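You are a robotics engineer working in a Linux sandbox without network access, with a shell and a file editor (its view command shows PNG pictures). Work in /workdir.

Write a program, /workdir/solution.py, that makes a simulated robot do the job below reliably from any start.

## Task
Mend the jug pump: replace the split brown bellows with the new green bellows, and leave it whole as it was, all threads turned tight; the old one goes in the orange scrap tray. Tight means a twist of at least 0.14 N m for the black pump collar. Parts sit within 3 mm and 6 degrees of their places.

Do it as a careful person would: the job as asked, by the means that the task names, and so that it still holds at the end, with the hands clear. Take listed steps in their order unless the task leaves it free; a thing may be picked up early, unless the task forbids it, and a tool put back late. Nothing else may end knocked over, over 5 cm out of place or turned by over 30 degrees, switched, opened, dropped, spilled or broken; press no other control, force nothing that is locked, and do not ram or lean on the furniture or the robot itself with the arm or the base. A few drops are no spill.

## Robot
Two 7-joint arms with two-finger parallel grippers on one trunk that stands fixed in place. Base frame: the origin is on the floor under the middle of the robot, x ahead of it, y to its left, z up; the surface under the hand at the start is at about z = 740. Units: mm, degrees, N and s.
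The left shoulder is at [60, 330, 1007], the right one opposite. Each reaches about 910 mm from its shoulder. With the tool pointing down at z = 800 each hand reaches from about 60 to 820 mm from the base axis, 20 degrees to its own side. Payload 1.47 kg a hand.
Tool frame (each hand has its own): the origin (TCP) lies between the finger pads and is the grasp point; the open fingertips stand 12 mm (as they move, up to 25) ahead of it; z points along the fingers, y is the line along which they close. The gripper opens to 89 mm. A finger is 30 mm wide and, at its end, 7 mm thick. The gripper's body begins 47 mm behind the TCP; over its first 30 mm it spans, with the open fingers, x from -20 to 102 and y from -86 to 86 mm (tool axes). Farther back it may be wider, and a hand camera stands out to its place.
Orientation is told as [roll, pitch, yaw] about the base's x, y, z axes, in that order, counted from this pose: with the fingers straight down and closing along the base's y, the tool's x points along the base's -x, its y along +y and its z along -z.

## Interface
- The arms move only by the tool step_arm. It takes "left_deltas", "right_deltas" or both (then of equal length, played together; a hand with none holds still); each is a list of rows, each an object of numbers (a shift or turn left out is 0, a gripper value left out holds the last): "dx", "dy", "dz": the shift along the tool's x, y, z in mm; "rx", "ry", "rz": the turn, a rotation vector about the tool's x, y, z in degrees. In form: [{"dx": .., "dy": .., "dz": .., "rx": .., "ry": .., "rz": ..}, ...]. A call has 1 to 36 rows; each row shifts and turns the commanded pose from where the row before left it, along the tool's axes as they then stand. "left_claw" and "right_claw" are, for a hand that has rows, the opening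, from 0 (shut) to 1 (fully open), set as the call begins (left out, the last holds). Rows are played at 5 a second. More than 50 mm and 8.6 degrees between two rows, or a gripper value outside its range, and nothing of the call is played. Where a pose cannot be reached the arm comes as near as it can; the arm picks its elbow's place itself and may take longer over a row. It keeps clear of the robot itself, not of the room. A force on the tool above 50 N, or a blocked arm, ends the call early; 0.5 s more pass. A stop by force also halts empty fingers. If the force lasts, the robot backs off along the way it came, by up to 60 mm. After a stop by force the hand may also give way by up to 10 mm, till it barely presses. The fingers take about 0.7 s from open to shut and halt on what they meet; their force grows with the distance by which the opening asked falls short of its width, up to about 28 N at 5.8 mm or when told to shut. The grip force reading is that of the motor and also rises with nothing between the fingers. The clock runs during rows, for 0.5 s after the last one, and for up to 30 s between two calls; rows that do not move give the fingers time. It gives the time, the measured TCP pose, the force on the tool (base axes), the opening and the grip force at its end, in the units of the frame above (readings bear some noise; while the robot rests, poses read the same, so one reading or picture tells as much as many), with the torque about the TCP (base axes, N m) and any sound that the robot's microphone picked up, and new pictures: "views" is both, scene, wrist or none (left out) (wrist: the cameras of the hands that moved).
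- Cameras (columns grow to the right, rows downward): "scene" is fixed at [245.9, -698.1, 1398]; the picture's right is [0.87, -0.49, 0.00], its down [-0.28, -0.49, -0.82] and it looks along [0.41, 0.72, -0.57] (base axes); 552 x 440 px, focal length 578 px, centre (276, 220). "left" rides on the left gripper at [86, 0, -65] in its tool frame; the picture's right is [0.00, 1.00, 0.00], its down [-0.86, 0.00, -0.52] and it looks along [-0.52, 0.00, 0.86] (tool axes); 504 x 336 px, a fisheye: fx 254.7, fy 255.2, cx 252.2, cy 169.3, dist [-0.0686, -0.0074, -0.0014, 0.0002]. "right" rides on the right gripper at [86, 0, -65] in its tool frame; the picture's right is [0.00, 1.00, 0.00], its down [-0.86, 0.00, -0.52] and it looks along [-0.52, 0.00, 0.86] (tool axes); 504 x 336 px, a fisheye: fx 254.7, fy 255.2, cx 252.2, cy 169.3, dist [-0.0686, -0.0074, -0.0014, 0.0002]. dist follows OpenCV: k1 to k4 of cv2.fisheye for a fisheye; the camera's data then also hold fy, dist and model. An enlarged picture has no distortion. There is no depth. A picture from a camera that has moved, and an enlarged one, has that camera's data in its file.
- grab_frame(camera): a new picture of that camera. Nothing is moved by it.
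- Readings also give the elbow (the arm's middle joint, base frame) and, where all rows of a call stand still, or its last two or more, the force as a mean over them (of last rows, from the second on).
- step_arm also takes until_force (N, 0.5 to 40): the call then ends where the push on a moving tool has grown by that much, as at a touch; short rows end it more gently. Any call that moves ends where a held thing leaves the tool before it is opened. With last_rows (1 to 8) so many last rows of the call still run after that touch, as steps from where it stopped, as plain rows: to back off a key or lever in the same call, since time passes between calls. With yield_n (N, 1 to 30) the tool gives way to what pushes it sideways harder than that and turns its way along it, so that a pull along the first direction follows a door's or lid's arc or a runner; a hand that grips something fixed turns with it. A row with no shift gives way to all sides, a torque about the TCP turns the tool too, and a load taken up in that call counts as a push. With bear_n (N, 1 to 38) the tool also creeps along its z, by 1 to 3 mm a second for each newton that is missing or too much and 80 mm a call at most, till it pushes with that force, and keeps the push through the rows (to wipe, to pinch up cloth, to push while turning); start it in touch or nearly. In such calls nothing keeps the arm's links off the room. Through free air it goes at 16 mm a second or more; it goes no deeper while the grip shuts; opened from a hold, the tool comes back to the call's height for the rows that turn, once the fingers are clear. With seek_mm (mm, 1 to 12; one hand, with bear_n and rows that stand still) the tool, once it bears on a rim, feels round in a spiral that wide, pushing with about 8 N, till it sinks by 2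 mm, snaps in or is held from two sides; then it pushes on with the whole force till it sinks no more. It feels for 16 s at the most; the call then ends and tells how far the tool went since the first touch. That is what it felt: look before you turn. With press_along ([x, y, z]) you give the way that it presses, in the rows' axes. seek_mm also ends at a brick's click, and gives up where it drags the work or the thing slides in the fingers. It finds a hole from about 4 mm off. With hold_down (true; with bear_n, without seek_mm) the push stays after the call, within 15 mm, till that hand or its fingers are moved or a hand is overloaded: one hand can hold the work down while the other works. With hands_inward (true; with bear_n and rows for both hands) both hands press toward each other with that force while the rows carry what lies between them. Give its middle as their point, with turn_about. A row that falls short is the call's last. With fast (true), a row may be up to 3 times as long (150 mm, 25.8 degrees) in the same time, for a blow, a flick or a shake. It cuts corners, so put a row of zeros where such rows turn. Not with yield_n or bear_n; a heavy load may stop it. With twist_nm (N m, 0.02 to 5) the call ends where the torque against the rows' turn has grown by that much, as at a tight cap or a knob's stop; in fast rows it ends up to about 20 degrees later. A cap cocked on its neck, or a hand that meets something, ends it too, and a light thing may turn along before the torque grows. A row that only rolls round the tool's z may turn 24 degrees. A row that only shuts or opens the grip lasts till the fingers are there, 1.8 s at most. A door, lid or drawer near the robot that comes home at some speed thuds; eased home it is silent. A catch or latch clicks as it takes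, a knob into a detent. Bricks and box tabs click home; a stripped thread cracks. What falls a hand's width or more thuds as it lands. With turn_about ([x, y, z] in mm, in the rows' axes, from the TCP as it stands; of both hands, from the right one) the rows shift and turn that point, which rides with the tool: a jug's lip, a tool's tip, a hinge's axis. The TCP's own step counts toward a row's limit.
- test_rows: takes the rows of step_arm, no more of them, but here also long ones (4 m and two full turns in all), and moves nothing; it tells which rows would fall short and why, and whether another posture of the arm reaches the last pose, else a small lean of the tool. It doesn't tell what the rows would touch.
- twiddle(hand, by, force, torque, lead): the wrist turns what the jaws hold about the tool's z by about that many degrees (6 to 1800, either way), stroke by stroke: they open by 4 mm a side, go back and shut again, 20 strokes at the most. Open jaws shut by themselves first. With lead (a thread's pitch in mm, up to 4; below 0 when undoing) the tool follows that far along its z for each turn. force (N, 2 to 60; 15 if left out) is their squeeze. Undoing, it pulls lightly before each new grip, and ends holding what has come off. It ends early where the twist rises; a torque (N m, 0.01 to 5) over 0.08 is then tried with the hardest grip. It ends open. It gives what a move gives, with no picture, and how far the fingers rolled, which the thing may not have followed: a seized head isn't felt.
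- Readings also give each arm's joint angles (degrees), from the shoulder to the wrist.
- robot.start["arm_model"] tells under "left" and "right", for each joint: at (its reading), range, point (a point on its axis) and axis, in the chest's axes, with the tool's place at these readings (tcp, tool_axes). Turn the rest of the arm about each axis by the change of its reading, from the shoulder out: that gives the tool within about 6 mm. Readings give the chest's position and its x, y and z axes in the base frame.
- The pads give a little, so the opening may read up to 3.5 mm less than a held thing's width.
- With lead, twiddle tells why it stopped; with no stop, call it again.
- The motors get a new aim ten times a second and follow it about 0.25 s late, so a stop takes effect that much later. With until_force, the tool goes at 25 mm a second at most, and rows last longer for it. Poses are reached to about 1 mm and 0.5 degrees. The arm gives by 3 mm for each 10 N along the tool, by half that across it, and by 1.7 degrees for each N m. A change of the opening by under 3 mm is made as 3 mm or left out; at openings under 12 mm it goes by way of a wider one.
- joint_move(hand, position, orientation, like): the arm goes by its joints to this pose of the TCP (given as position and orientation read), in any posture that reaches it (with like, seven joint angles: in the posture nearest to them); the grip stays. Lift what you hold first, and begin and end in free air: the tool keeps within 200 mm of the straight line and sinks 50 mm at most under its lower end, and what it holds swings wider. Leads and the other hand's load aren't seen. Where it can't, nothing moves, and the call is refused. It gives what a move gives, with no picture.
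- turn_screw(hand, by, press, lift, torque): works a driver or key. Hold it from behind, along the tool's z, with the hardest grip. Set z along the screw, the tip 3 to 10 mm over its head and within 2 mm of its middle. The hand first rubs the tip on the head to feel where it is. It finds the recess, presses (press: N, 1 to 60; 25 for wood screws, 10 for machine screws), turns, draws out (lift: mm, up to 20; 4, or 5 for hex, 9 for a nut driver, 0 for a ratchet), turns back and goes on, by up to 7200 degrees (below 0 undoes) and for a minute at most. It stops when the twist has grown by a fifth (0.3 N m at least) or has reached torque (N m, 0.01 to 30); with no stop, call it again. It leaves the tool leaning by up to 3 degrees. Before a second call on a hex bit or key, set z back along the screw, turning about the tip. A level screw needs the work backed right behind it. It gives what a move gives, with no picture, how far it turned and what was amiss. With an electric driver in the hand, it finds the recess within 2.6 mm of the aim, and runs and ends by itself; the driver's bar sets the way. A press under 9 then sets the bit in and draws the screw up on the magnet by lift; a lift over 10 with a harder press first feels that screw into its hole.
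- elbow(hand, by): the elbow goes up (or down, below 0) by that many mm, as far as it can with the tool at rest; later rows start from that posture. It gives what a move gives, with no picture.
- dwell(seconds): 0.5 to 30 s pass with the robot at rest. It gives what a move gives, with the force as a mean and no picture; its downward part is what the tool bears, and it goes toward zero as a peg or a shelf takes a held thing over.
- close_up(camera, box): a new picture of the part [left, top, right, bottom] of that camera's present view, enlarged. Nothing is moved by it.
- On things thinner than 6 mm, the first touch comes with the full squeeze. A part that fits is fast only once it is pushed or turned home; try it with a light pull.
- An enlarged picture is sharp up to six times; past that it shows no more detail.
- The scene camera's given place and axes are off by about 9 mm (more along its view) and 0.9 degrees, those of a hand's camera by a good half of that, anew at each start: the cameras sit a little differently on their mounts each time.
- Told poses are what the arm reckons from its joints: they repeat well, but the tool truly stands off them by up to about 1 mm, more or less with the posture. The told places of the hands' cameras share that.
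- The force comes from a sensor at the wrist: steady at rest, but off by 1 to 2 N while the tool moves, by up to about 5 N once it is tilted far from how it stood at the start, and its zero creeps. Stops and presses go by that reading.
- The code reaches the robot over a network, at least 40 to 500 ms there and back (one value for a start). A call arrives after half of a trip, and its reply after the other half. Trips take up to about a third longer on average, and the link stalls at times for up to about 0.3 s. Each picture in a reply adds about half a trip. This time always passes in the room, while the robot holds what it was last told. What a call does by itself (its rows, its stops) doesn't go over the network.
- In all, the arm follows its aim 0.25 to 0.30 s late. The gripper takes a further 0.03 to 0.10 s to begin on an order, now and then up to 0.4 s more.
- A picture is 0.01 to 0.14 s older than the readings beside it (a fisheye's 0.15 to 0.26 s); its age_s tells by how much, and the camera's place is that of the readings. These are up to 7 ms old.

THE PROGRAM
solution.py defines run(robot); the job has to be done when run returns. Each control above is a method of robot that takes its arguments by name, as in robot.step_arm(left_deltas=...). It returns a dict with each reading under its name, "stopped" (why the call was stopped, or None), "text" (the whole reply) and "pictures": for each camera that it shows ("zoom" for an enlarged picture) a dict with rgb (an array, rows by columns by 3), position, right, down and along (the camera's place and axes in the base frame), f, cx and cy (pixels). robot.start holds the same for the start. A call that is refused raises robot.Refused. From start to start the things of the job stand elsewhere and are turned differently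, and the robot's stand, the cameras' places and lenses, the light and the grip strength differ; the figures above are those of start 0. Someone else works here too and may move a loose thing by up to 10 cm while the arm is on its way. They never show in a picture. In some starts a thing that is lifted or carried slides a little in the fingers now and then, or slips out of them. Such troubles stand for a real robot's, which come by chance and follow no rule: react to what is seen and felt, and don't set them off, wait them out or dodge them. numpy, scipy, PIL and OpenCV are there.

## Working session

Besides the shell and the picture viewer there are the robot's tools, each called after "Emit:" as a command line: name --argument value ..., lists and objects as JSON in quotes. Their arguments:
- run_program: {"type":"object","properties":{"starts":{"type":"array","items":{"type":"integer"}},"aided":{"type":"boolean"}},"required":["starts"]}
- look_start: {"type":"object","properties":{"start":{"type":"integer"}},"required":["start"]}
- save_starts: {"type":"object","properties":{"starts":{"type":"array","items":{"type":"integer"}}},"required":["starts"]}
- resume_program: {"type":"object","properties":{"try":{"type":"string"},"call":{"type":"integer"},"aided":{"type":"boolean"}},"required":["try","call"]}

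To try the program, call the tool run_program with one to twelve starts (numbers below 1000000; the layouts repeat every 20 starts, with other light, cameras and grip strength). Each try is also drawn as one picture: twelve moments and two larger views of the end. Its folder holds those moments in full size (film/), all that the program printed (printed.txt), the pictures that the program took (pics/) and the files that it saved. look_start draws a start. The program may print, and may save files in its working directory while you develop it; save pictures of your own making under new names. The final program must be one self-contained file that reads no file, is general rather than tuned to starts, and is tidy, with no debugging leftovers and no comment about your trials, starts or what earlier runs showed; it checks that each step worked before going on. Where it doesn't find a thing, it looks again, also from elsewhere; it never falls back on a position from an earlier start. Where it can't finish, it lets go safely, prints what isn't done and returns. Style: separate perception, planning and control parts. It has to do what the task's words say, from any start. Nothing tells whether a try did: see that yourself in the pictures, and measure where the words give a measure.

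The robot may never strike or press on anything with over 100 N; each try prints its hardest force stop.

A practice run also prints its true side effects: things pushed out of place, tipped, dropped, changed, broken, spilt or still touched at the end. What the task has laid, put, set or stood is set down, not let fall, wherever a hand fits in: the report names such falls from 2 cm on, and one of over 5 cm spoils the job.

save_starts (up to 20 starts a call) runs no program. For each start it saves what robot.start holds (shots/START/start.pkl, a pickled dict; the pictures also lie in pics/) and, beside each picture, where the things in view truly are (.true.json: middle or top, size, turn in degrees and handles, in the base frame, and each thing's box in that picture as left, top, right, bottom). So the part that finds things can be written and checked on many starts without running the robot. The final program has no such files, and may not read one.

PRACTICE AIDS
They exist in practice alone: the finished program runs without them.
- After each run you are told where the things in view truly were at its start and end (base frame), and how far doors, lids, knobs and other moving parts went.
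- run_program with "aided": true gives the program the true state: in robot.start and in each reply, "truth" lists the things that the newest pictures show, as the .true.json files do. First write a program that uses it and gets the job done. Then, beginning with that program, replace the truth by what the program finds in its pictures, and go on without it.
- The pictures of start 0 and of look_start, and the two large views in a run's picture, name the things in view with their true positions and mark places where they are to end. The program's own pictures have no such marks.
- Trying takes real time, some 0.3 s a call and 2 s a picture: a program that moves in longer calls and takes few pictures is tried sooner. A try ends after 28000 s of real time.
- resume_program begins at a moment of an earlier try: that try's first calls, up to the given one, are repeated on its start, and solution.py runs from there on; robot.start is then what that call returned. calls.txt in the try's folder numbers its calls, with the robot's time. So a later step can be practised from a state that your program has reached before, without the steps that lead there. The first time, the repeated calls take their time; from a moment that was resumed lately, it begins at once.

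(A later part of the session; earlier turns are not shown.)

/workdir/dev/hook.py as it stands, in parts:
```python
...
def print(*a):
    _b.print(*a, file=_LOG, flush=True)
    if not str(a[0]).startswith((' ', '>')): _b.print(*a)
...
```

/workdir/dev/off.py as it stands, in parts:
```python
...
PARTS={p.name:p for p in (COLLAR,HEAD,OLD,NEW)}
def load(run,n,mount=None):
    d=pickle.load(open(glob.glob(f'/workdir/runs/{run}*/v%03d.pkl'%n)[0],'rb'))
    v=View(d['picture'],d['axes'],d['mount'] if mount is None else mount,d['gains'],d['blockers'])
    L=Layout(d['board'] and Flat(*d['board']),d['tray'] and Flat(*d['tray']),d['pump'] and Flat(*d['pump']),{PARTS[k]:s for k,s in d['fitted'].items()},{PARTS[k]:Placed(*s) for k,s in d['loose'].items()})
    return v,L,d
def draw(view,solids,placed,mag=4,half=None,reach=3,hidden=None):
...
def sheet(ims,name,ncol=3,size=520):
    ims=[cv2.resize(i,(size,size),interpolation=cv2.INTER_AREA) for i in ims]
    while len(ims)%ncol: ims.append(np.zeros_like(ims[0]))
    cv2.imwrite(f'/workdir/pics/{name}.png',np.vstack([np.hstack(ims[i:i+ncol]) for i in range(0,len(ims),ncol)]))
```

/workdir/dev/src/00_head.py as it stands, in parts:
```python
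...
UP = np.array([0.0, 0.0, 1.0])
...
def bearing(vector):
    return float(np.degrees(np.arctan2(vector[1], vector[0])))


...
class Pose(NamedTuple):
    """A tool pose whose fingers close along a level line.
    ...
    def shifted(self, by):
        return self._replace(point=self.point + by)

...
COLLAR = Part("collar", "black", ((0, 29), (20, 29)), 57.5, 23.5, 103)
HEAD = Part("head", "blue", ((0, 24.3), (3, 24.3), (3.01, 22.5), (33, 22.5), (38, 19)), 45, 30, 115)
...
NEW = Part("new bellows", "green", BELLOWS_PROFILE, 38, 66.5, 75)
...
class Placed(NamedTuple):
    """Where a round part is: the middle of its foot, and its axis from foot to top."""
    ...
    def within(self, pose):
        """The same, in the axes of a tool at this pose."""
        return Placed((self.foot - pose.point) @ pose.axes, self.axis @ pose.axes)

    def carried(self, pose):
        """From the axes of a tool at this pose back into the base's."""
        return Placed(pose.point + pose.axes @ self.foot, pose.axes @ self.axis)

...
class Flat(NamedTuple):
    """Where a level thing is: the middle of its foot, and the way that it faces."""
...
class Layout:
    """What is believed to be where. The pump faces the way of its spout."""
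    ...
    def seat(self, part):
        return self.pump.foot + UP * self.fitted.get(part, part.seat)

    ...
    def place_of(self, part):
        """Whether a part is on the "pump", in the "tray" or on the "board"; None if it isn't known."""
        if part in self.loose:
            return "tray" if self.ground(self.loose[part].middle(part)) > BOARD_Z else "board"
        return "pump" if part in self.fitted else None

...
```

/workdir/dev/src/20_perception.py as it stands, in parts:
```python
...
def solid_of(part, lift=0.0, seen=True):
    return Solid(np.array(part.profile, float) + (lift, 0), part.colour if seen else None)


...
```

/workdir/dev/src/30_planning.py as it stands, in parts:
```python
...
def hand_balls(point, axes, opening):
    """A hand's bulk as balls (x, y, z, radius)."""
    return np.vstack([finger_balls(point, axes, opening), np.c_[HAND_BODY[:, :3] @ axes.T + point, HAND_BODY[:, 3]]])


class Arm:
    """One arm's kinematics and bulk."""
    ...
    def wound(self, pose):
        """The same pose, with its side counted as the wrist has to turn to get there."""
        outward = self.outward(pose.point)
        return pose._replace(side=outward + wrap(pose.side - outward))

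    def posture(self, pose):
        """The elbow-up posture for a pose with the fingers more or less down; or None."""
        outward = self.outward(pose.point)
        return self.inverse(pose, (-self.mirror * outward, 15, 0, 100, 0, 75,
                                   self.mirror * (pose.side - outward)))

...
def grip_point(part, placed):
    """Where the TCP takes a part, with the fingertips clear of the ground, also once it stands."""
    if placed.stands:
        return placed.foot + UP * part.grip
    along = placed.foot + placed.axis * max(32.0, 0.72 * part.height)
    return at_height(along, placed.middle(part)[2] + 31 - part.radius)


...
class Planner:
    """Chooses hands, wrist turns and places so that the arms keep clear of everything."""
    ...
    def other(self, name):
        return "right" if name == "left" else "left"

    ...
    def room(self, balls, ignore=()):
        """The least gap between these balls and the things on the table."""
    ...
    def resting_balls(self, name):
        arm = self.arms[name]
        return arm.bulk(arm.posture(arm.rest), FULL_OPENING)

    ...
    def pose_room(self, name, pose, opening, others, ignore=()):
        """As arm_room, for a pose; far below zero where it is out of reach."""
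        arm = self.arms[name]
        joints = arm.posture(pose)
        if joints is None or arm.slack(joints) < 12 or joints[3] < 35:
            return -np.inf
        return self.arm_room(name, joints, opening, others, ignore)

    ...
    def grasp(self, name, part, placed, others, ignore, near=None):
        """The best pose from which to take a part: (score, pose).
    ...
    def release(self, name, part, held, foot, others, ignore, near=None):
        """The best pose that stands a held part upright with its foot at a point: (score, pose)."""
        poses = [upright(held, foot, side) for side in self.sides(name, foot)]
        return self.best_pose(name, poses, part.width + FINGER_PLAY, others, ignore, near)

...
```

```bash
cd /workdir/runs; cut -c1-230 017_start11/log.txt | grep -v '^   turn' | head -150
```

```text
  look 3 c4 l [417.7 88.0 1010.8] -159/0 pump [-3.8 -1.0] new [-1.3 0.0 0.0] 0 0.2s
  look 4 c6 l [412.3 87.9 946.3] -75/0 pump [-0.0 -3.9] 0.2s
  look 5 c8 l [415.8 84.6 1010.8] 10/-0 pump [3.4 -0.4] new [5.1 -1.7 -0.0] 0 0.2s
  look 6 c10 l [418.7 88.3 946.1] 96/0 pump [-0.2 3.2] 0.1s
 studied left mount [-2.17, -0.39, -0.88, 0.08, -0.25, -0.05] pump [415.4 88.0 748.0] 40.0 true [415.8 88.4 805.0] 40.0
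  look 7 c13 r [415.9 87.5 1011.2] -75/-0 pump [-0.8 3.4] new [-1.6 1.8 -0.0] 0 0.2s
  look 8 c15 r [416.2 92.2 945.9] 10/-0 pump [-4.1 0.5] new [-4.9 -3.3 0.0] 0 0.2s
  look 9 c17 r [411.0 88.8 1010.8] 95/0 pump [-1.1 -3.5] 0.1s
  look 10 c19 r [415.2 85.2 946.5] 179/0 pump [2.7 -0.8] new [1.4 -1.1 -0.0] 0 0.2s
 studied right mount [6.08, 1.53, -4.07, 0.19, -0.41, -0.11] pump [415.2 88.4 748.0] 40.0 true [415.8 88.4 805.0] 40.0
> unscrew c19 t 47.4
> hold_pump c19 t 47.4
  look 11 c29 r [382.4 75.6 948.0] 22/86 pump [-0.8 -0.5] new [-0.5 0.3 -0.0] 0 0.2s
  look 12 c31 r [382.2 74.9 812.6] 22/86 pump [-1.0 -0.1] new [-0.1 0.4 -0.0] 0 0.2s
  holder right side 22 facing 40 q [14.0 48.5 48.1 140.0 -153.7 99.4 148.7] w 55.6
  look 13 c36 l [415.7 89.1 945.9] -23/0 pump [0.7 -0.2] new [1.8 -0.7 -0.0] 0 0.2s
> put left board c102 t 179.2
  look 14 c106 l [352.8 204.3 797.2] 117/-0 HELD col [0.0 0.0 23.5] tilt 0.1 err [0.3 -0.0 0.3] true tilt 0 new [10.2 0.6 -0.0] 0 0.3s
   c109 l [352.0 204.6 771.3] F [-0.1 0.6 1.0] Tz -0.02 w 58.0 stopped in row 5 (left hand): TOUCH | 
  look 15 c113 l [352.9 204.7 827.8] 117/-0 col [0.2 0.9 -0.0] 0 new [5.3 0.3 -0.0] 0 0.4s
> take head board c124 t 214.9
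  look 16 c126 l [415.4 89.2 952.8] -34/-0 pump [0.9 -0.3] col [2.9 -1.9 -0.0] 0 new [2.2 -0.3 -0.0] 0 0.2s
> put left board c132 t 228.2
  look 17 c136 l [419.5 287.5 802.1] -26/-0 pump [-2.3 -2.7] col [-1.2 -0.0 -0.0] 0 HELD hea [0.8 -0.5 28.6] tilt 1.7 err [2.0 -0.2 -0.5] true tilt 0 new [1.0 -0.5 -0.0] 0 0.2s
   c140 l [418.7 288.7 778.0] F [0.4 0.3 0.6] Tz -0.02 w 44.7 stopped in row 4 (left hand): TOUCH | 
  look 18 c144 l [418.2 288.7 845.5] -27/2 pump [-1.7 -1.8] col [-1.0 0.3 -0.0] 0 hea [0.3 0.5 -1.0] 0 new [0.7 -0.9 -0.0] 0 0.2s
> take old bellows tray c144 t 244.1
  look 19 c147 l [413.4 87.8 949.8] -34/0 pump [0.6 -0.4] col [2.5 -1.9 -0.0] 0 hea [1.9 1.5 -1.0] 0 new [2.0 -0.1 -0.0] 0 0.3s
> put left tray c153 t 259.3
  look 20 c157 l [455.8 -44.1 868.9] -44/-0 pump [0.9 1.6] hea [1.8 5.5 -1.0] 0 new [3.3 3.3 -0.0] 0 HELD old [0.2 0.0 66.3] tilt 0.0 err [1.6 0.2 0.4] true tilt 0 0.4s
  look 21 c159 l [466.0 -42.5 869.1] -43/0 pump [2.2 -1.0] hea [1.8 5.7 -1.0] 0 new [3.1 2.6 -0.0] 0 HELD old [0.2 0.0 66.3] tilt 0.0 err [0.6 0.4 0.2] true tilt 0 0.3s
   c163 l [465.7 -42.4 818.5] F [0.1 0.6 0.1] Tz -0.03 w 37.6 stopped in row 13 (left hand): TOUCH | 
  look 22 c167 l [465.4 -42.2 876.0] -42/-0 pump [0.7 0.9] new [3.3 2.9 -0.0] 0 old [1.2 -0.3 -0.0] 0 0.3s
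> take new bellows pump c167 t 278.5
  look 23 c171 l [538.5 296.9 874.2] -144/0 hea [-0.2 1.1 -1.0] 0 new [-0.1 0.1 -0.0] 0 0.2s
> put left pump c177 t 294.2
  look 24 c180 l [442.8 117.9 953.7] -134/0 pump [-0.1 -0.4] col [0.7 1.6 -0.0] 0 hea [1.5 1.9 -1.0] 0 HELD new [-0.6 0.0 66.1] tilt 0.0 err [-0.3 0.1 0.4] true tilt 0 old [-0.3 -0.4 -0.0] 0 0.4s
   c184 l [414.7 87.3 888.9] F [0.0 0.2 0.7] Tz -0.02 w 37.2 stopped in row 19 (left hand): TOUCH | 
  look 25 c188 l [413.6 88.2 946.5] -134/0 pump [0.1 -0.5] col [1.0 1.9 -0.0] 0 hea [1.5 1.5 -1.0] 0 old [-0.1 -0.6 -0.0] 0 0.3s
> take head pump c188 t 311.4
  look 26 c190 l [419.9 288.6 838.3] -6/0 pump [-0.9 -1.6] col [-1.0 -0.1 -0.0] 0 hea [0.8 0.3 -1.0] 0 0.2s
> put left pump c196 t 326.1
  look 27 c200 l [376.5 96.5 942.4] -15/0 pump [1.0 -0.7] col [1.3 1.3 -0.0] 0 HELD hea [-0.9 0.0 30.2] tilt 0.0 err [0.9 0.1 0.8] true tilt 0 old [0.7 -0.9 0.0] 0 0.3s
   c204 l [417.3 87.1 893.4] F [0.2 0.3 0.1] Tz -0.04 w 44.7 stopped in row 13 (left hand): TOUCH | 
  look 28 c208 l [417.0 87.0 960.7] -15/0 pump [0.5 -0.1] col [0.6 2.0 -0.0] 0 old [0.4 -0.7 -0.0] 0 0.2s
> take collar pump c208 t 344.0
  look 29 c211 l [353.1 205.7 832.2] -3/0 pump [0.3 -0.8] col [1.0 0.2 -0.0] 0 0.1s
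> put left pump c217 t 356.5
  look 30 c221 l [377.4 98.3 949.5] -14/0 pump [0.6 -0.8] HELD col [-0.2 0.1 19.7] tilt 4.2 err [2.2 0.5 -3.8] true tilt 0 old [0.6 -1.2 0.0] 0 0.2s
   c225 l [414.2 88.5 882.1] F [-0.2 0.0 0.8] Tz -0.02 w 58.0 stopped in row 18 (left hand): TOUCH | 
Setback: the collar didn't come to rest at the pump.
> put left pump c228 t 373.0
  look 31 c231 l [375.7 98.3 944.7] -14/4 pump [0.9 0.0] HELD col [-0.2 0.1 19.7] tilt 0.3 err [2.2 -0.3 -3.9] true tilt 3 old [0.2 -0.7 -0.0] 0 0.2s
   c235 l [413.3 89.0 882.0] F [-0.1 0.1 0.2] Tz -0.03 w 58.0 stopped in row 18 (left hand): TOUCH | 
Setback: the collar didn't come to rest at the pump.
> put left pump c238 t 387.2
  look 32 c241 l [374.6 99.0 945.9] -14/4 pump [1.2 -0.3] HELD col [-0.2 0.1 19.7] tilt 0.3 err [2.2 -0.0 -4.1] true tilt 3 old [0.4 -0.8 0.0] 0 0.2s
   c245 l [413.5 89.5 881.6] F [-0.3 0.2 0.7] Tz -0.02 w 58.0 stopped in row 18 (left hand): TOUCH | 
  look 33 c249 l [412.9 90.3 961.7] -14/4 pump [0.4 0.2] old [0.2 -0.6 -0.0] 0 0.2s
> screw_tight c249 t 403.0
> hold_pump c249 t 403.0
  look 34 c259 r [381.1 76.0 948.6] 22/86 pump [-0.6 0.4] 0.1s
  look 35 c261 r [380.0 76.2 812.0] 22/86 pump [-1.7 0.3] old [1.1 -1.8 0.0] 0 0.2s
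  holder right side 22 facing 40 q [14.4 48.1 47.9 140.3 -153.8 99.2 149.1] w 55.6
  look 36 c266 l [411.3 89.4 946.3] 67/0 pump [0.5 0.7] old [0.1 -1.2 -0.0] 0 0.2s
   c307 l [413.8 89.3 875.5] F [1.1 0.8 0.7] Tz -0.11 w 56.7 stopped in row 16 (left hand): TWIST | 
The pump is mended.
```

```bash
cd /workdir/runs; for s in 0 3 6 7 8 9 10 12; do echo "== $s"; grep -E 'HELD|Setback|thud|crack|slid|leav|left the' 017_start$s/log.txt | sed -E 's/ (pump|col|hea|new|old) \[[^]]*\] [0-9]* ?//g' | sed -E 's/^  look ([0-9]+) c[0-9]+ (.) \[[^]]*\]/\1 \2/' | cut -c1-170; done
```

```text
== 0
14 r 45/0 HELDtilt 0.3 err [-0.1 0.1 0.2] true tilt 0 0.2s
17 r 23/-0HELDtilt 0.1 err [1.1 0.2 1.2] true tilt 0 0.2s
20 r 13/-0new [1.3 1.4 0.0] 0 HELDtilt 0.1 err [1.1 -0.3 0.1] true tilt 0 0.3s
23 r 47/1HELDtilt 0.2 err [1.9 0.7 0.6] true tilt 00.3s
27 r 88/0HELDtilt 0.4 err [1.7 -0.2 1.2] true tilt 00.2s
30 r 7/0HELDtilt 1.1 err [0.8 -0.2 -0.5] true tilt 00.2s
== 3
14 r -69/-0HELDtilt 0.7 err [-1.4 1.1 1.0] true tilt 00.2s
17 r 72/0HELDtilt 0.2 err [-0.0 -0.8 1.6] true tilt 00.4s
20 r 41/0col [-0.1 0.8 -0.0] 0HELDtilt 0.1 err [0.3 -0.4 -0.6] true tilt 0 0.3s
23 r 41/-0hea [-0.9 -0.4 -1.0] 0 HELDtilt 0.1 err [0.6 -0.8 -0.1] true tilt 00.4s
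26 r 60/0col [-1.1 1.0 -0.0] 0 HELDtilt 2.7 err [1.5 -0.3 0.2] true tilt 10.3s
29 r -59/-1HELDtilt 1.4 err [-0.3 0.7 0.6] true tilt 0 0.1s
== 6
14 l 56/0 HELDtilt 0.1 err [1.4 -0.3 -0.6] true tilt 00.4s
17 l -38/0HELDtilt 0.0 err [1.2 -0.3 0.6] true tilt 0 0.2s
20 l -49/-0new [1.3 1.4 -0.0] 0 HELDtilt 0.0 err [1.6 0.4 -0.0] true tilt 0 0.3s
23 l -41/0col [0.3 0.0 -0.0] 0HELDtilt 0.0 err [0.6 0.0 -0.2] true tilt 0 0.3s
26 l -41/0col [0.2 0.0 -0.0] 0 HELDtilt 0.1 err [0.4 -0.0 1.1] true tilt 0 0.2s
29 l -21/0HELDtilt 0.1 err [0.4 0.3 0.6] true tilt 0 0.1s
Setback: the way to the pump isn't as planned.
== 7
14 l 75/0 HELDtilt 0.3 err [1.3 0.4 0.1] true tilt 00.4s
17 l -134/-0col [1.1 0.0 -0.0] 0 HELDtilt 0.1 err [0.1 0.1 0.5] true tilt 0 0.2s
20 l -47/0HELDtilt 0.1 err [1.7 -1.0 -0.0] true tilt 0 0.3s
21 l -46/0HELDtilt 0.2 err [1.9 -0.7 -0.3] true tilt 0 0.4s
24 l -26/-0col [1.0 -1.7 -0.0] 0HELDtilt 0.0 err [1.1 0.0 0.5] true tilt 0 0.3s
27 l 34/1HELDtilt 0.2 err [0.5 0.6 0.9] true tilt 10.2s
30 l -106/0HELDtilt 0.0 err [0.5 -0.5 0.5] true tilt 00.2s
== 8
14 r 33/0 HELDtilt 0.0 err [0.7 -0.2 -0.1] true tilt 0 0.2s
17 r 32/0col [-1.2 -5.9 -0.0] 0 HELDtilt 2.2 err [0.7 -0.7 -1.4] true tilt 0 0.2s
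20 r 34/0HELDtilt 0.1 err [0.2 -0.6 0.2] true tilt 0 0.2s
23 l -29/0col [-0.2 -1.7 -0.0] 0HELDtilt 0.0 err [-0.3 -0.3 0.4] true tilt 0 0.3s
26 l -89/0HELDtilt 2.5 err [1.7 1.3 0.3] true tilt 0 0.2s
29 r -5/0HELDtilt 0.2 err [-0.1 0.1 0.0] true tilt 00.2s
== 9
14 r 53/0 HELDtilt 0.0 err [-1.1 -1.4 0.8] true tilt 00.2s
17 r 52/-0HELDtilt 0.2 err [0.0 -0.7 0.4] true tilt 10.3s
20 r 27/0col [0.7 1.3 -0.0] 0HELDtilt 0.2 err [0.7 -0.7 0.1] true tilt 0 0.3s
23 r 34/0hea [0.1 -0.2 -1.0] 0 HELDtilt 1.4 err [1.0 -0.4 -1.4] true tilt 10.3s
26 r 54/0HELDtilt 1.1 err [1.3 -1.5 0.1] true tilt 10.2s
29 r 54/0HELDtilt 0.2 err [1.4 -0.0 -0.5] true tilt 00.2s
Setback: the collar didn't come to rest at the pump.
30 r 53/0HELDtilt 0.0 err [1.7 -0.2 -0.5] true tilt 00.2s
== 10
Setback: the way to the pump isn't as planned.
16 r 44/0 HELDtilt 0.8 err [-0.5 1.1 0.5] true tilt 0 0.2s
19 l 20/-0col [3.5 -5.3 -0.0] 0 HELDtilt 0.0 err [0.6 -1.0 0.7] true tilt 00.3s
22 l -42/0col [0.6 -1.3 -0.0] 0HELDtilt 0.1 err [0.3 -1.2 -0.4] true tilt 0 0.3s
25 l 11/-0col [2.0 -2.2 -0.0] 0HELDtilt 0.2 err [0.7 -1.2 0.5] true tilt 00.4s
28 l -29/0col [2.5 -2.2 -0.0] 0 HELDtilt 0.0 err [0.3 -0.9 1.2] true tilt 10.2s
31 r 19/0HELDtilt 0.1 err [0.8 0.9 -0.3] true tilt 00.2s
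== 12
14 l 60/-0 HELDtilt 0.2 err [0.3 0.7 0.3] true tilt 1 0.4s
17 l -23/-0HELDtilt 3.3 err [2.4 -0.4 -0.0] true tilt 10.3s
20 l -39/0hea [4.8 0.9 -1.0] 0HELDtilt 0.1 err [0.7 0.6 -0.3] true tilt 0 0.4s
23 l -128/0col [2.4 1.8 -0.0] 0 HELDtilt 0.1 err [-0.5 0.4 -0.4] true tilt 00.3s
26 l -9/0col [2.7 0.2 -0.0] 0 HELDtilt 1.4 err [2.0 -0.9 -0.2] true tilt 10.3s
29 l -9/0HELDtilt 0.0 err [1.1 0.2 -0.6] true tilt 00.2s
Setback: the collar didn't come to rest at the pump.
30 l -9/0HELDtilt 0.4 err [1.4 0.3 -0.6] true tilt 00.2s
```

```bash
cd /workdir/runs; for s in 9 12 3; do echo "== $s"; sed -n '/take head pump/,$p' 017_start$s/log.txt | grep -v '^   turn' | cut -c1-200; done
```

```text
== 9
> take head pump c189 t 312.4
  look 25 c192 r [301.5 -13.7 838.0] 53/-0 pump [-1.3 1.2] col [0.4 0.2 -0.0] 0 hea [-1.0 1.1 -1.0] 0 0.2s
> put right pump c198 t 326.7
  look 26 c202 r [306.5 -181.5 941.4] 54/0 pump [-0.5 0.3] HELD hea [0.7 -0.8 28.5] tilt 1.1 err [1.3 -1.5 0.1] true tilt 1 old [-0.4 -0.1 -0.0] 0 0.2s
   c206 r [331.3 -151.5 892.9] F [0.2 -0.2 -0.4] Tz 0.0 w 44.9 stopped in row 13 (right hand): TOUCH | 
  look 27 c210 r [331.5 -151.6 960.7] 54/1 pump [-0.7 0.3] old [-0.7 -0.2 -0.0] 0 0.2s
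> take collar pump c210 t 343.5
  look 28 c212 r [478.1 -62.8 831.7] 53/0 pump [-2.1 1.5] col [-0.3 2.2 -0.0] 0 old [-9.0 -19.9 0.0] 0 0.2s
> put right pump c218 t 354.8
  look 29 c222 r [305.7 -181.0 948.7] 54/0 pump [-0.5 0.0] HELD col [0.1 0.0 23.2] tilt 0.2 err [1.4 -0.0 -0.5] true tilt 0 old [-0.3 -0.2 -0.0] 0 0.2s
   c226 r [331.7 -150.2 888.4] F [0.1 -0.2 -0.5] Tz 0.0 w 57.5 stopped in row 16 (right hand): TOUCH | 
Setback: the collar didn't come to rest at the pump.
> put right pump c229 t 371.3
  look 30 c232 r [307.8 -182.6 948.7] 53/0 pump [-0.6 0.5] HELD col [0.1 0.0 23.2] tilt 0.0 err [1.7 -0.2 -0.5] true tilt 0 old [-0.4 0.3 -0.0] 0 0.2s
   c236 r [331.8 -149.4 880.4] F [-0.2 0.1 0.1] Tz -0.01 w 57.5 stopped in row 19 (right hand): TOUCH | 
  look 31 c240 r [331.0 -150.0 960.9] 54/0 pump [-0.4 0.3] old [-0.7 0.1 -0.0] 0 0.2s
> screw_tight c240 t 386.8
> hold_pump c240 t 386.8
  look 32 c249 l [296.1 -147.1 948.2] -4/86 pump [-0.7 -1.2] old [3.6 -4.0 -0.0] 0 0.2s
  look 33 c251 l [295.4 -148.9 812.0] -4/86 pump [-1.3 -0.8] old [0.1 -1.1 0.0] 0 0.2s
  holder left side -4 facing 14 q [41.4 58.7 49.7 118.4 -123.3 115.9 148.6] w 55.8
  look 34 c256 r [329.9 -150.9 946.8] 41/0 pump [-0.2 -0.1] old [-0.3 -0.4 -0.0] 0 0.2s
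   c297 r [330.8 -150.3 874.6] F [0.5 -0.2 0.2] Tz -0.15 w 57.1 stopped in row 16 (right hand): TWIST | 
The pump is mended.
== 12
> take head pump c181 t 299.9
  look 25 c184 l [511.1 304.9 837.9] -3/0 pump [-2.0 -0.2] col [-0.3 1.9 -0.0] 0 hea [1.1 0.1 -1.0] 0 0.2s
> put left pump c190 t 315.1
  look 26 c194 l [335.8 162.4 941.9] -9/0 pump [1.6 -0.1] col [2.7 0.2 -0.0] 0 HELD hea [0.8 -0.4 27.7] tilt 1.4 err [2.0 -0.9 -0.2] true tilt 1 old [-0.8 -1.0 0.0] 0 0.3s
   c198 l [377.4 156.9 892.4] F [0.3 -0.3 0.5] Tz 0.0 w 44.8 stopped in row 13 (left hand): TOUCH | 
  look 27 c202 l [377.6 156.1 961.0] -9/1 pump [1.6 0.2] col [2.8 1.0 -0.0] 0 old [-0.6 -1.1 -0.0] 0 0.2s
> take collar pump c202 t 333.0
  look 28 c205 l [390.1 329.4 831.2] -0/0 pump [0.4 1.0] col [1.0 -0.1 -0.0] 0 0.1s
> put left pump c211 t 346.1
  look 29 c215 l [338.1 163.6 949.0] -9/0 pump [1.4 -0.3] HELD col [-0.1 0.0 23.4] tilt 0.0 err [1.1 0.2 -0.6] true tilt 0 old [-1.0 -1.6 0.0] 0 0.2s
   c219 l [379.8 156.5 895.1] F [0.1 -0.4 0.0] Tz 0.0 w 58.1 stopped in row 14 (left hand): TOUCH | 
Setback: the collar didn't come to rest at the pump.
> put left pump c222 t 363.2
  look 30 c225 l [339.3 162.5 950.0] -9/0 pump [1.7 -0.4] HELD col [-0.1 0.0 23.4] tilt 0.4 err [1.4 0.3 -0.6] true tilt 0 old [-0.6 -1.1 0.0] 0 0.2s
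   c229 l [379.2 156.0 880.4] F [-0.1 0.1 0.5] Tz 0.01 w 58.1 stopped in row 19 (left hand): TOUCH | 
  look 31 c233 l [379.8 156.3 961.1] -9/0 pump [1.3 -0.2] old [0.7 -1.7 0.0] 0 0.2s
> screw_tight c233 t 379.1
> hold_pump c233 t 379.1
  look 32 c242 r [346.7 142.3 949.1] 25/86 pump [-0.9 0.3] old [0.6 -2.3 0.0] 0 0.2s
  look 33 c244 r [345.3 142.6 813.0] 25/86 pump [-1.8 0.6] old [2.9 -2.6 0.0] 0 0.2s
  holder right side 25 facing 52 q [27.5 50.3 45.6 131.3 -148.0 98.2 147.9] w 55.1
  look 34 c249 l [375.5 158.0 945.6] 69/0 pump [1.3 0.5] old [-0.1 -2.2 -0.0] 0 0.2s
   c290 l [377.9 158.4 875.0] F [1.6 -0.3 1.4] Tz -0.15 w 56.7 stopped in row 16 (left hand): TWIST | 
The pump is mended.
== 3
> take head pump c193 t 363.6
  look 25 c196 r [377.3 72.9 837.9] 72/0 col [0.9 0.1 -0.0] 0 hea [-0.7 0.7 -1.0] 0 0.2s
> put right pump c202 t 378.6
  look 26 c206 r [383.0 -74.4 942.0] 60/0 pump [0.4 -0.1] col [-1.1 1.0 -0.0] 0 HELD hea [0.0 -0.0 28.2] tilt 2.7 err [1.5 -0.3 0.2] true tilt 1 old [0.3 0.6 -0.0] 0 0.3s
   c210 r [402.6 -40.2 893.2] F [-0.2 -0.7 -0.4] Tz 0.0 w 44.8 stopped in row 13 (right hand): TOUCH | 
  look 27 c214 r [402.1 -41.3 960.1] 60/3 pump [-0.7 0.3] col [-1.1 1.0 -0.0] 0 old [-0.2 -0.3 -0.0] 0 0.2s
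> take collar pump c214 t 400.5
  look 28 c217 r [543.1 -41.3 831.6] -69/0 pump [-8.1 0.7] col [-0.6 -0.2 -0.0] 0 old [-0.6 -1.3 0.0] 0 0.2s
> put right pump c223 t 417.4
  look 29 c227 r [374.2 -5.2 950.4] -59/-1 pump [-0.7 -0.6] HELD col [-0.1 0.8 25.0] tilt 1.4 err [-0.3 0.7 0.6] true tilt 0 0.1s
   c231 r [403.2 -41.4 881.8] F [-0.1 -0.2 1.0] Tz 0.0 w 56.8 stopped in row 19 (right hand): TOUCH | 
  look 30 c235 r [403.8 -41.6 960.5] -59/-2 pump [-0.6 -0.5] 0.1s
> screw_tight c235 t 438.9
> hold_pump c235 t 438.9
  look 31 c244 l [366.5 -38.6 948.6] -2/86 pump [-1.6 0.2] old [-1.7 -0.8 0.0] 0 0.2s
  look 32 c246 l [365.7 -38.4 812.7] -2/86 pump [-2.3 0.5] old [-0.3 -1.0 -0.0] 0 0.2s
  holder left side -2 facing 34 q [21.4 52.3 51.5 136.7 -129.7 114.8 153.6] w 55.6
  look 33 c251 r [399.3 -36.7 945.7] 43/-0 pump [-1.0 1.4] old [-0.3 0.8 -0.0] 0 0.2s
   c292 r [401.3 -37.8 874.9] F [1.2 -1.0 -0.4] Tz -0.16 w 58.0 stopped in row 16 (right hand): TWIST | 
The pump is mended.
```

```bash
cd /workdir/runs; grep -B6 -A6 "isn't as planned" 017_start6/log.txt 017_start10/log.txt -h | cut -c1-200; echo; tail -12 017_start4/log.txt | cut -c1-200; grep -h 'new \[' 017_start4/log.txt | head -8 | cut -c1-200
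```

```text
   c228 l [383.9 49.4 880.3] F [0.4 0.6 0.0] Tz 0.01 w 57.8 stopped in row 19 (left hand): TOUCH | 
  look 30 c232 l [383.4 48.7 961.7] -21/1 pump [0.1 -0.5] old [0.1 -0.5 0.0] 0 0.2s
> screw_tight c232 t 357.9
> hold_pump c232 t 357.9
  look 31 c241 r [348.1 45.8 948.0] 6/86 pump [-0.0 -1.0] old [1.8 -4.5 0.0] 0 0.2s
  look 32 c243 r [347.7 45.8 812.1] 6/86 old [2.0 -3.5 0.0] 0 0.3s
Setback: the way to the pump isn't as planned.
> screw_tight c254 t 394.6
> hold_pump c254 t 394.6
  look 33 c262 r [347.7 46.2 948.5] 6/86 pump [0.1 -0.9] old [2.4 -4.9 0.0] 0 0.2s
  look 34 c264 r [348.0 45.7 811.9] 6/86 pump [-0.5 -0.8] old [2.4 -3.8 0.0] 0 0.3s
  holder right side 6 facing 24 q [23.2 51.0 51.2 138.5 -130.7 113.7 154.2] w 55.5
  look 35 c269 l [382.3 50.6 946.2] 51/0 pump [0.5 0.7] old [0.6 -2.7 -0.0] 0 0.2s
--
  look 10 c19 r [544.9 55.5 945.3] 169/0 pump [1.0 -1.1] new [4.4 -0.7 -0.0] 0 0.2s
 studied right mount [1.11, -1.92, -1.86, 0.02, -0.08, -0.31] pump [543.3 56.6 748.0] 2.0 true [543.0 59.0 805.0] 2.0
> unscrew c19 t 49.8
> hold_pump c19 t 49.8
  look 11 c28 r [508.6 55.0 947.8] 2/86 pump [0.4 -1.1] new [0.5 0.6 0.0] 0 0.2s
  look 12 c30 r [508.4 56.3 811.9] 2/86 new [3.9 1.6 0.0] 0 0.2s
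Setback: the way to the pump isn't as planned.
> unscrew c41 t 94.9
> hold_pump c41 t 94.9
  look 13 c50 l [509.0 57.1 948.8] 2/86 pump [-1.1 0.2] new [-1.8 0.7 0.0] 0 0.2s
  look 14 c52 l [507.6 57.3 812.5] 2/86 pump [-1.0 0.8] new [-1.1 1.0 -0.0] 0 0.2s
  holder left side 2 facing 2 q [-3.8 49.0 48.0 137.6 -149.3 100.6 148.9] w 55.8
  look 15 c57 r [541.8 59.4 946.9] -43/0 pump [1.0 -1.7] new [1.9 -2.2 0.0] 0 0.2s

  look 19 c150 l [472.8 69.4 950.5] -32/0 pump [0.3 0.3] col [-0.6 0.1 -0.0] 0 new [-1.3 2.6 -0.3] 92 0.3s
> put left tray c156 t 266.9
  look 20 c160 l [529.9 -123.4 869.5] -44/0 col [-1.5 5.5 -0.0] 0 hea [-4.7 2.7 -1.0] 0 new [-2.2 4.7 1.3] 92 HELD old [0.3 0.0 66.1] tilt 0.0 err [0.1 -0.4 0.6] true tilt 0 0.5s
   c164 l [533.1 -129.1 817.9] F [0.2 0.2 0.4] Tz 0.0 w 38.0 stopped in row 13 (left hand): TOUCH | 
  look 21 c168 l [532.2 -129.2 875.9] -44/0 pump [-3.3 3.6] col [-2.0 4.7 -0.0] 0 hea [-2.7 1.1 -1.0] 0 old [0.4 -0.1 0.0] 0 0.3s
> take new bellows pump c168 t 284.3
  look 22 c172 l [515.3 284.6 844.9] 4/-0 pump [1.0 -0.8] col [1.0 -0.9 -0.0] 0 new [0.4 0.4 0.7] 90 0.3s
> search new bellows c172 t 291.9
  look 23 c174 l [517.9 294.4 832.2] -87/45 pump [0.1 0.0] col [0.2 0.1 -0.0] 0 hea [1.1 -0.7 -1.0] 0 new [0.4 0.7 0.2] 83 0.3s
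  look 24 c176 l [591.5 304.2 844.8] 139/-0 pump [-0.1 -3.8] col [0.5 -1.3 -0.0] 0 new [-0.8 0.5 0.1] 92 0.4s
> search new bellows c176 t 307.4
Stopped, as no hand has room to take the new bellows. Not done: fit the new bellows; fit the head; put the collar on; screw the collar tight.
  look 3 c4 l [474.1 59.8 1011.2] -158/0 pump [2.5 3.7] new [0.2 5.5 4.1] 91 0.2s
  look 4 c6 l [475.9 70.9 946.4] -72/-0 pump [-2.9 3.8] new [-3.6 4.8 1.3] 91 0.2s
  look 5 c8 l [469.5 72.2 1010.2] 13/-0 pump [-3.3 -2.2] new [-2.9 -1.1 -0.0] 93 0.2s
  look 7 c13 r [473.0 68.0 1009.8] -81/0 pump [7.0 0.7] new [9.3 -0.2 -2.2] 92 0.2s
  look 8 c15 r [479.7 67.9 946.2] 3/-0 pump [1.0 6.6] new [2.6 6.9 -3.3] 92 0.2s
  look 10 c19 r [467.2 68.3 946.4] 174/0 pump [-0.8 -6.5] new [1.2 -7.0 -2.3] 93 0.2s
  look 12 c30 r [441.5 82.9 811.6] -25/86 pump [0.4 -0.3] new [-5.0 -2.0 -1.1] 90 0.2s
  look 13 c35 l [473.7 67.2 946.8] -70/0 pump [-0.0 0.2] new [-1.0 3.0 -0.3] 90 0.2s
```

```bash
cd /workdir/dev; cat > /tmp/a.py <<'E'
exec(open('/workdir/dev/off.py').read())
for n in (21,22,23,24):
    v,L,d=load('017_start4',n)
    t=d['truth'].get('new green bellows'); print(n,t and (t['centre'],t['tilt'],t['yaw']), L.loose.get(NEW), L.board)
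E
python3 /tmp/a.py; cat ../runs/017_start4/printed.txt | tail -30
```

```text
21 ([518.0, 280.0, 759.0], 90, 3.0) Placed(foot=array([518.2, 252.8, 761.5]), axis=array([-0.1,  1. , -0. ])) Flat(foot=array([498.5,  19. , 740. ]), facing=3.2134368419647217)
22 ([518.0, 280.0, 759.0], 90, 3.0) Placed(foot=array([518.2, 252.8, 761.5]), axis=array([-0.1,  1. , -0. ])) Flat(foot=array([498.5,  19. , 740. ]), facing=3.2134368419647217)
23 ([591.0, 304.0, 759.0], 90, 166.0) Placed(foot=array([520.2, 248.5, 759.8]), axis=array([-0.1,  1. , -0. ])) Flat(foot=array([498.5,  19. , 740. ]), facing=3.2134368419647217)
24 ([591.0, 304.0, 759.0], 90, 166.0) Placed(foot=array([585.2, 273.6, 755.1]), axis=array([0.2, 1. , 0.1])) Flat(foot=array([498.5,  19. , 740. ]), facing=3.2134368419647217)
Stopped, as no hand has room to take the new bellows. Not done: fit the new bellows; fit the head; put the collar on; screw the collar tight.
```

View /workdir/runs/017_start4/film.png

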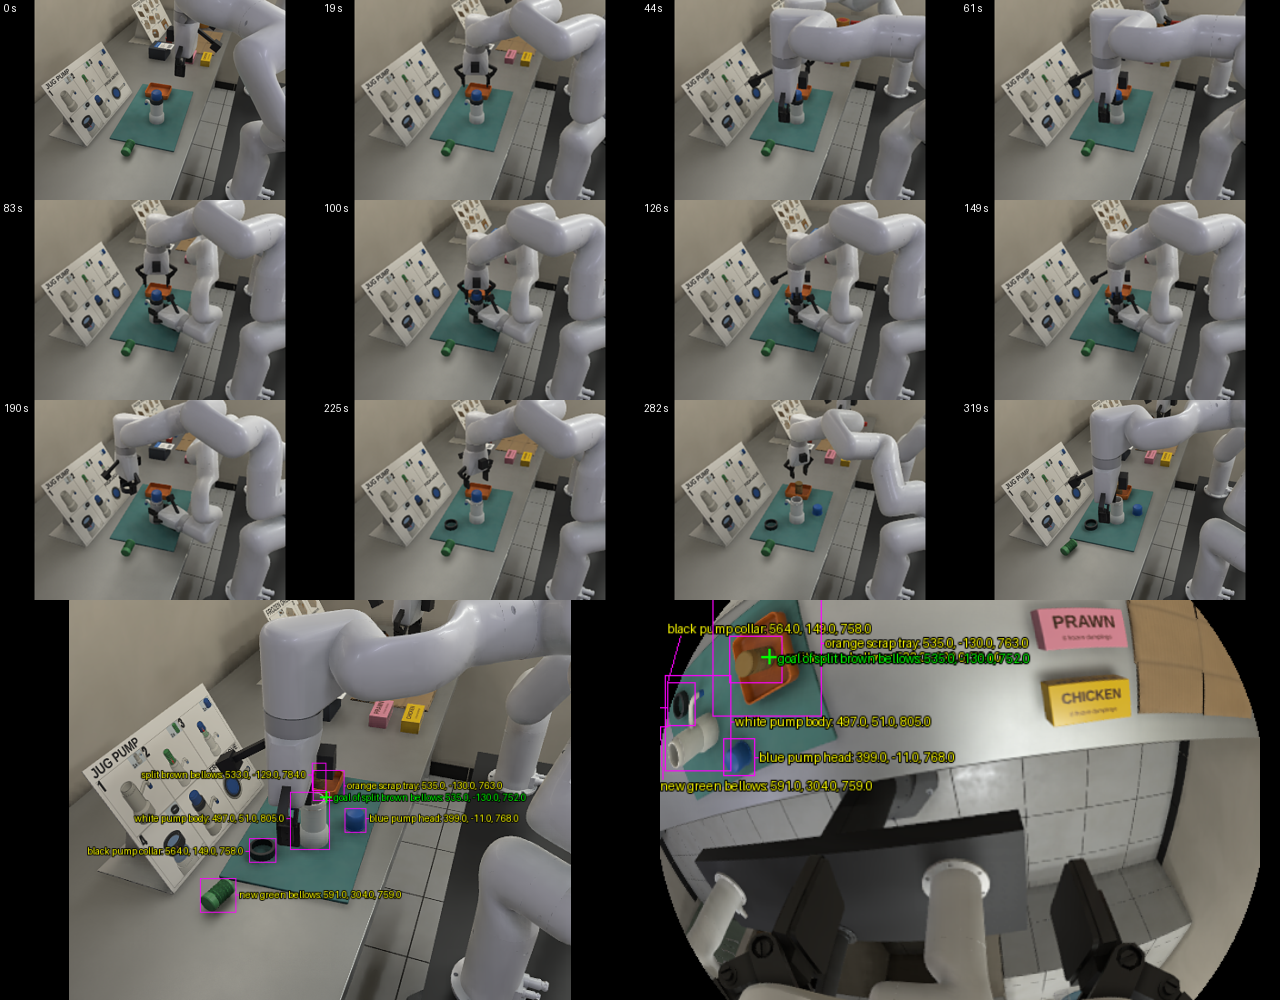

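```bash
cd /workdir/dev; cat > /tmp/a.py <<'E'
exec(open('/workdir/dev/off.py').read())
import os
def pl(run,s):
    n=len(glob.glob(f'/workdir/runs/{run}_start{s}/v*.pkl'))
    d=pickle.load(open(f'/workdir/runs/{run}_start{s}/v%03d.pkl'%n,'rb'))
    L=Layout(d['board'] and Flat(*d['board']),d['tray'] and Flat(*d['tray']),d['pump'] and Flat(*d['pump']),{PARTS[k]:s for k,s in d['fitted'].items()},{PARTS[k]:Placed(*s) for k,s in d['loose'].items()})
    st=pickle.load(open(f'/workdir/shots/{s%20}/start.pkl','rb'))
    return Planner({n:Arm(st,n) for n in ('left','right')},L),L
for s,part in ((1,HEAD),(5,COLLAR),(4,NEW)):
    P,L=pl('017',s); print(s,L.pump,L.tray,L.board,{p.name:q for p,q in L.loose.items()},[p.name for p in L.fitted])
    placed=L.loose.get(part) or Placed(L.seat(part))
    for n in P.arms:
        oth=P.resting_balls(P.other(n))
        sc,pose=P.grasp(n,part,placed,oth,(part,L.place_of(part)))
        print(' ',n,sc,pose)
        if pose and placed.stands:
            print('   rel',P.release(n,part,placed.within(pose),L.pump.foot+UP*part.seat,oth,(part,'pump')))
        if not placed.stands:
            for turn,lean in ((180,45),(180,60),(0,-30),(180,0),(0,0),(180,30)):
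                pose=P.arms[n].wound(Pose(grip_point(part,placed),bearing(placed.axis)+turn,lean))
                q=P.arms[n].posture(pose)
                print('   ',turn,lean,round(pose.side),q, P.room(hand_balls(pose.point,pose.axes,62),(part,)), P.pose_room(n,pose,62,oth,(part,)),P.pose_room(n,pose.shifted(UP*100),62,oth,(part,)))
E
python3 /tmp/a.py; tail -5 ../runs/017_start1/log.txt ../runs/017_start5/log.txt | cut -c1-200
```

```text
1 Flat(foot=array([366.2,  48.1, 748. ]), facing=np.float64(-10.0)) Flat(foot=array([ 481.9, -108.9,  748. ]), facing=-86.96467781066895) Flat(foot=array([445.7,  46.1, 740. ]), facing=3.559661865234375) {'new bellows': Placed(foot=array([533.9, 187.9, 748. ]), axis=array([-0.,  0.,  1.])), 'collar': Placed(foot=array([413.9, 170.1, 748. ]), axis=array([0., 0., 1.]))} ['old bellows', 'head']
  left 30.0 Pose(point=array([366.2,  48.1, 893. ]), side=np.float64(-42.62424186805417), lean=0)
   rel (30.0, Pose(point=array([366.2,  48.1, 893. ]), side=np.float64(-42.62424186805417), lean=0.0))
  right 30.0 Pose(point=array([366.2,  48.1, 893. ]), side=np.float64(51.00121030703709), lean=0)
   rel (30.0, Pose(point=array([366.2,  48.1, 893. ]), side=np.float64(51.00121030703709), lean=0.0))
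5 Flat(foot=array([355.1, -26.9, 748. ]), facing=np.float64(-22.0)) Flat(foot=array([ 431.1, -239.1,  748. ]), facing=-84.25309991836548) Flat(foot=array([389.3, -89.2, 740. ]), facing=4.945070743560791) {'collar': Placed(foot=array([360. , -24.3, 748. ]), axis=array([ 0., -0.,  1.])), 'old bellows': Placed(foot=array([ 430.3, -246.6,  752. ]), axis=array([0., 0., 1.]))} ['new bellows', 'head']
  left -40.83067954484574 Pose(point=array([360. , -24.3, 771.5]), side=np.float64(-129.71467654325863), lean=20)
   rel (30.0, Pose(point=array([355.1, -26.9, 874.5]), side=np.float64(-50.38549783457766), lean=19.9998387923887))
  right -42.01433040120028 Pose(point=array([360. , -24.3, 771.5]), side=np.float64(185.5688687795734), lean=20)
   rel (30.0, Pose(point=array([355.1, -26.9, 874.5]), side=np.float64(45.79292776158941), lean=19.999726509655282))
4 Flat(foot=array([473.4,  67.7, 748. ]), facing=np.float64(-34.0)) Flat(foot=array([ 532.9, -129.2,  748. ]), facing=-86.10966753959656) Flat(foot=array([498.5,  19. , 740. ]), facing=3.2134368419647217) {'new bellows': Placed(foot=array([585.2, 273.6, 755.1]), axis=array([0.2, 1. , 0.1])), 'collar': Placed(foot=array([564.2, 149.1, 748. ]), axis=array([ 0., -0.,  1.])), 'head': Placed(foot=array([400.1, -11.7, 748. ]), axis=array([-0., -0.,  1.])), 'old bellows': Placed(foot=array([ 533.4, -129.1,  752. ]), axis=array([-0., -0.,  1.]))} []
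  left -6.194469176285523 Pose(point=array([594.2, 318.4, 771.2]), side=-101.28376260286393, lean=45)
    180 45 -101 [ -20.4   43.3    7.9   94.6   37.3   69.2 -137.1] -6.194452020608125 -6.194469176285523 36.06735452180308
    180 60 -101 [ -25.1   52.6    8.9   85.1   43.    82.5 -140.8] -12.126403382206945 -12.126421797943735 30.13540129897268
    0 -30 79 [-12.9  35.9   4.8 102.5  30.6  56.8  49.5] -0.7152530109308799 -0.7152573247050498 41.54656884282278
    180 0 -101 [  0.5  28.5   0.8 113.4  -0.6  38.1 -99.6] 6.25126780182795 6.251263786814377 48.51308986819021
    0 0 79 [  1.5  28.5  -0.2 113.4   0.2  38.1  79.8] 6.25126780182795 6.251252466171152 48.51307863258285
    180 30 -101 [ -15.    36.     7.2  102.7   29.1   56.2 -129.6] -0.7152530109308799 -0.7152693715486294 41.546555336968765
  right -inf None
    180 45 -101 None -6.194452020608125 -inf -inf
    180 60 -101 None -12.126403382206945 -inf -inf
    0 -30 79 None -0.7152530109308799 -inf -inf
    180 0 -101 None 6.25126780182795 -inf -inf
    0 0 79 None 6.25126780182795 -inf -inf
    180 30 -101 None -0.7152530109308799 -inf -inftail: option used in invalid context -- 5
```

```bash
cd /workdir/runs; tail -n 6 017_start1/log.txt | cut -c1-220;  tail -n 14 017_start5/log.txt | cut -c1-220
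```

```text
> put left board c100 t 179.6
  look 14 c104 l [413.7 170.5 796.9] 56/0 HELD col [-0.1 0.0 23.5] tilt 0.2 err [0.8 0.3 0.6] true tilt 0 new [0.9 0.9 0.0] 0 0.4s
   c107 l [413.8 170.4 771.3] F [-1.2 0.4 2.3] Tz 0.0 w 57.6 stopped in row 5 (left hand): TOUCH | 
  look 15 c111 l [413.6 170.4 828.2] 56/1 pump [-284.3 256.9] col [0.3 0.3 -0.0] 0 new [1.5 0.6 0.0] 0 0.5s
> take head board c121 t 214.4
Stopped, as no hand has room to take the head. Not done: take the head off; put the old bellows in the tray; fit the new bellows; fit the head; put the collar on; screw the collar tight.
> take new bellows pump c170 t 279.5
  look 22 c172 r [490.8 39.4 874.4] 161/-0 pump [-2.3 2.5] col [58.9 148.9 0.0] 0 hea [-1.1 2.4 -1.0] 0 new [-1.3 -0.2 -0.0] 0 old [-3.4 -1.5 -0.0] 0 0.4s
> put right pump c178 t 293.8
  look 23 c181 r [386.2 -46.3 955.3] 146/-0 pump [-0.9 0.2] hea [1.3 0.2 -1.0] 0 HELD new [0.4 0.0 66.7] tilt 0.2 err [1.2 0.1 0.4] true tilt 0 old [-1.3 -2.7 -0.0] 0 0.4s
   c185 r [354.4 -26.6 889.1] F [-0.2 0.1 1.2] Tz 0.0 w 37.6 stopped in row 19 (right hand): TOUCH | 
  look 24 c189 r [354.4 -27.0 946.5] 146/0 pump [-0.9 -0.4] col [55.5 150.2 0.0] 0 hea [1.3 0.3 -1.0] 0 old [-0.5 -4.7 0.0] 0 0.2s
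> take head pump c189 t 310.7
  look 25 c192 r [375.6 90.6 838.4] 53/0 pump [-1.0 4.0] hea [-0.4 1.2 -1.0] 0 0.3s
> put right pump c198 t 324.9
  look 26 c202 r [325.9 -51.9 942.3] 46/0 pump [0.2 -0.3] col [61.0 147.7 0.0] 0 HELD hea [0.8 0.0 28.5] tilt 1.5 err [1.4 -0.1 0.2] true tilt 1 old [-0.7 -3.6 -0.0] 0 0.3s
   c206 r [353.9 -28.4 892.8] F [-0.3 0.2 -0.3] Tz -0.01 w 44.8 stopped in row 13 (right hand): TOUCH | 
  look 27 c210 r [354.5 -27.9 961.0] 46/2 pump [-0.2 -0.4] col [61.3 145.0 0.0] 0 old [-1.4 -3.4 0.0] 0 0.2s
> take collar pump c210 t 341.7
Stopped, as no hand has room to take the collar. Not done: put the collar on; screw the collar tight.
```

```bash
cd /workdir/dev; sed -n 212,230p ../runs/017_start12/calls.txt | cut -c1-250; cat > /tmp/a.py <<'E'
exec(open('/workdir/dev/off.py').read())
for s,ns in ((12,(26,27,28,29,30,31,32)),(9,(26,27,29,30,31,32))):
  for n in ns:
    v,L,d=load(f'017_start{s}/'[:-1],n)
    print(s,n,L.pump.foot[:2],np.array(d['pose'][0]),d['held'] and d['held'][0],[(k[:5],t['centre'],t['tilt']) for k,t in d['truth'].items() if k[:5] in('blue ','black')])
E
python3 /tmp/a.py
```

```text
212 348.0 s step_arm
213 349.9 s step_arm
214 350.7 s step_arm
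215 351.8 s step_arm
216 353.2 s step_arm
217 354.1 s step_arm
218 355.1 s step_arm
219 358.6 s step_arm
220 360.3 s step_arm
221 362.1 s step_arm
222 363.2 s step_arm
223 364.3 s step_arm
224 365.1 s step_arm
225 366.2 s step_arm
226 367.3 s step_arm
227 368.1 s step_arm
228 369.2 s step_arm
229 373.6 s step_arm
230 375.1 s step_arm
12 26 [375.6 156.6] [335.8 162.4 941.9] [ 0.6  0.  29.4] [('blue ', [335.0, 162.0, 933.0], 1), ('black', [387.0, 328.0, 758.0], 0)]
12 27 [379.1 156.7] [377.6 156.1 961. ] None [('blue ', [377.0, 157.0, 883.0], 0), ('black', [387.0, 328.0, 758.0], 0)]
12 28 [379.2 157. ] [390.1 329.4 831.2] None [('blue ', [377.0, 157.0, 883.0], 0), ('black', [387.0, 328.0, 758.0], 0)]
12 29 [377.9 157.9] [338.1 163.6 949. ] [-0.1  0.  23.4] [('blue ', [377.0, 157.0, 883.0], 0), ('black', [337.0, 164.0, 935.0], 0)]
12 30 [379.  156.6] [339.3 162.5 950. ] [-0.1  0.  23.4] [('blue ', [378.0, 157.0, 883.0], 0), ('black', [338.0, 163.0, 936.0], 0)]
12 31 [379.3 156.4] [379.8 156.3 961.1] None [('blue ', [378.0, 156.0, 883.0], 0), ('black', [377.0, 157.0, 867.0], 0)]
12 32 [378.8 156.6] [346.7 142.3 949.1] None [('blue ', [378.0, 156.0, 883.0], 0), ('black', [377.0, 157.0, 867.0], 0)]
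9 26 [ 330.5 -148.8] [ 306.5 -181.5  941.4] [ 0.1  0.  29.9] [('blue ', [307.0, -182.0, 932.0], 1), ('black', [478.0, -62.0, 758.0], 0)]
9 27 [ 331.4 -149.7] [ 331.5 -151.6  960.7] None [('blue ', [332.0, -152.0, 883.0], 0), ('black', [478.0, -62.0, 758.0], 0)]
9 29 [ 329.8 -148.5] [ 305.7 -181.   948.7] [ 0.1  0.  23.2] [('blue ', [332.0, -152.0, 883.0], 0), ('black', [305.0, -182.0, 935.0], 0)]
9 30 [ 331.4 -150. ] [ 307.8 -182.6  948.7] [ 0.1  0.  23.2] [('blue ', [331.0, -152.0, 883.0], 0), ('black', [307.0, -184.0, 935.0], 0)]
9 31 [ 331.2 -149.5] [ 331.  -150.   960.9] None [('blue ', [331.0, -151.0, 883.0], 0), ('black', [331.0, -150.0, 867.0], 0)]
9 32 [ 330.4 -149.7] [ 296.1 -147.1  948.2] None [('blue ', [331.0, -151.0, 883.0], 0), ('black', [331.0, -150.0, 867.0], 0)]
```

```bash
cd /workdir/dev; cat > /tmp/a.py <<'E'
exec(open('/workdir/dev/off.py').read())
ims=[]
for s,n in ((11,30),(3,29),(12,29),(9,26),(12,17),(8,26)):
    v,L,d=load(f'017_start{s}',n) if s!=1 else None
    part=PARTS[d['part']]; pose=Pose(*d['pose']); held=Placed(*d['held'])
    v.blockers=v.blockers[:0]
    ims.append(draw(v,[solid_of(part)],held.carried(pose),mag=4))
sheet(ims,'held')
E
sed -i "s#glob.glob(f'/workdir/runs/{run}\*/v%03d.pkl'%n)\[0\]#(glob.glob(f'/workdir/runs/{run}/v%03d.pkl'%n)+glob.glob(f'/workdir/runs/{run}*/v%03d.pkl'%n))[0]#" off.py; python3 /tmp/a.py
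```

```text
(no output)
```

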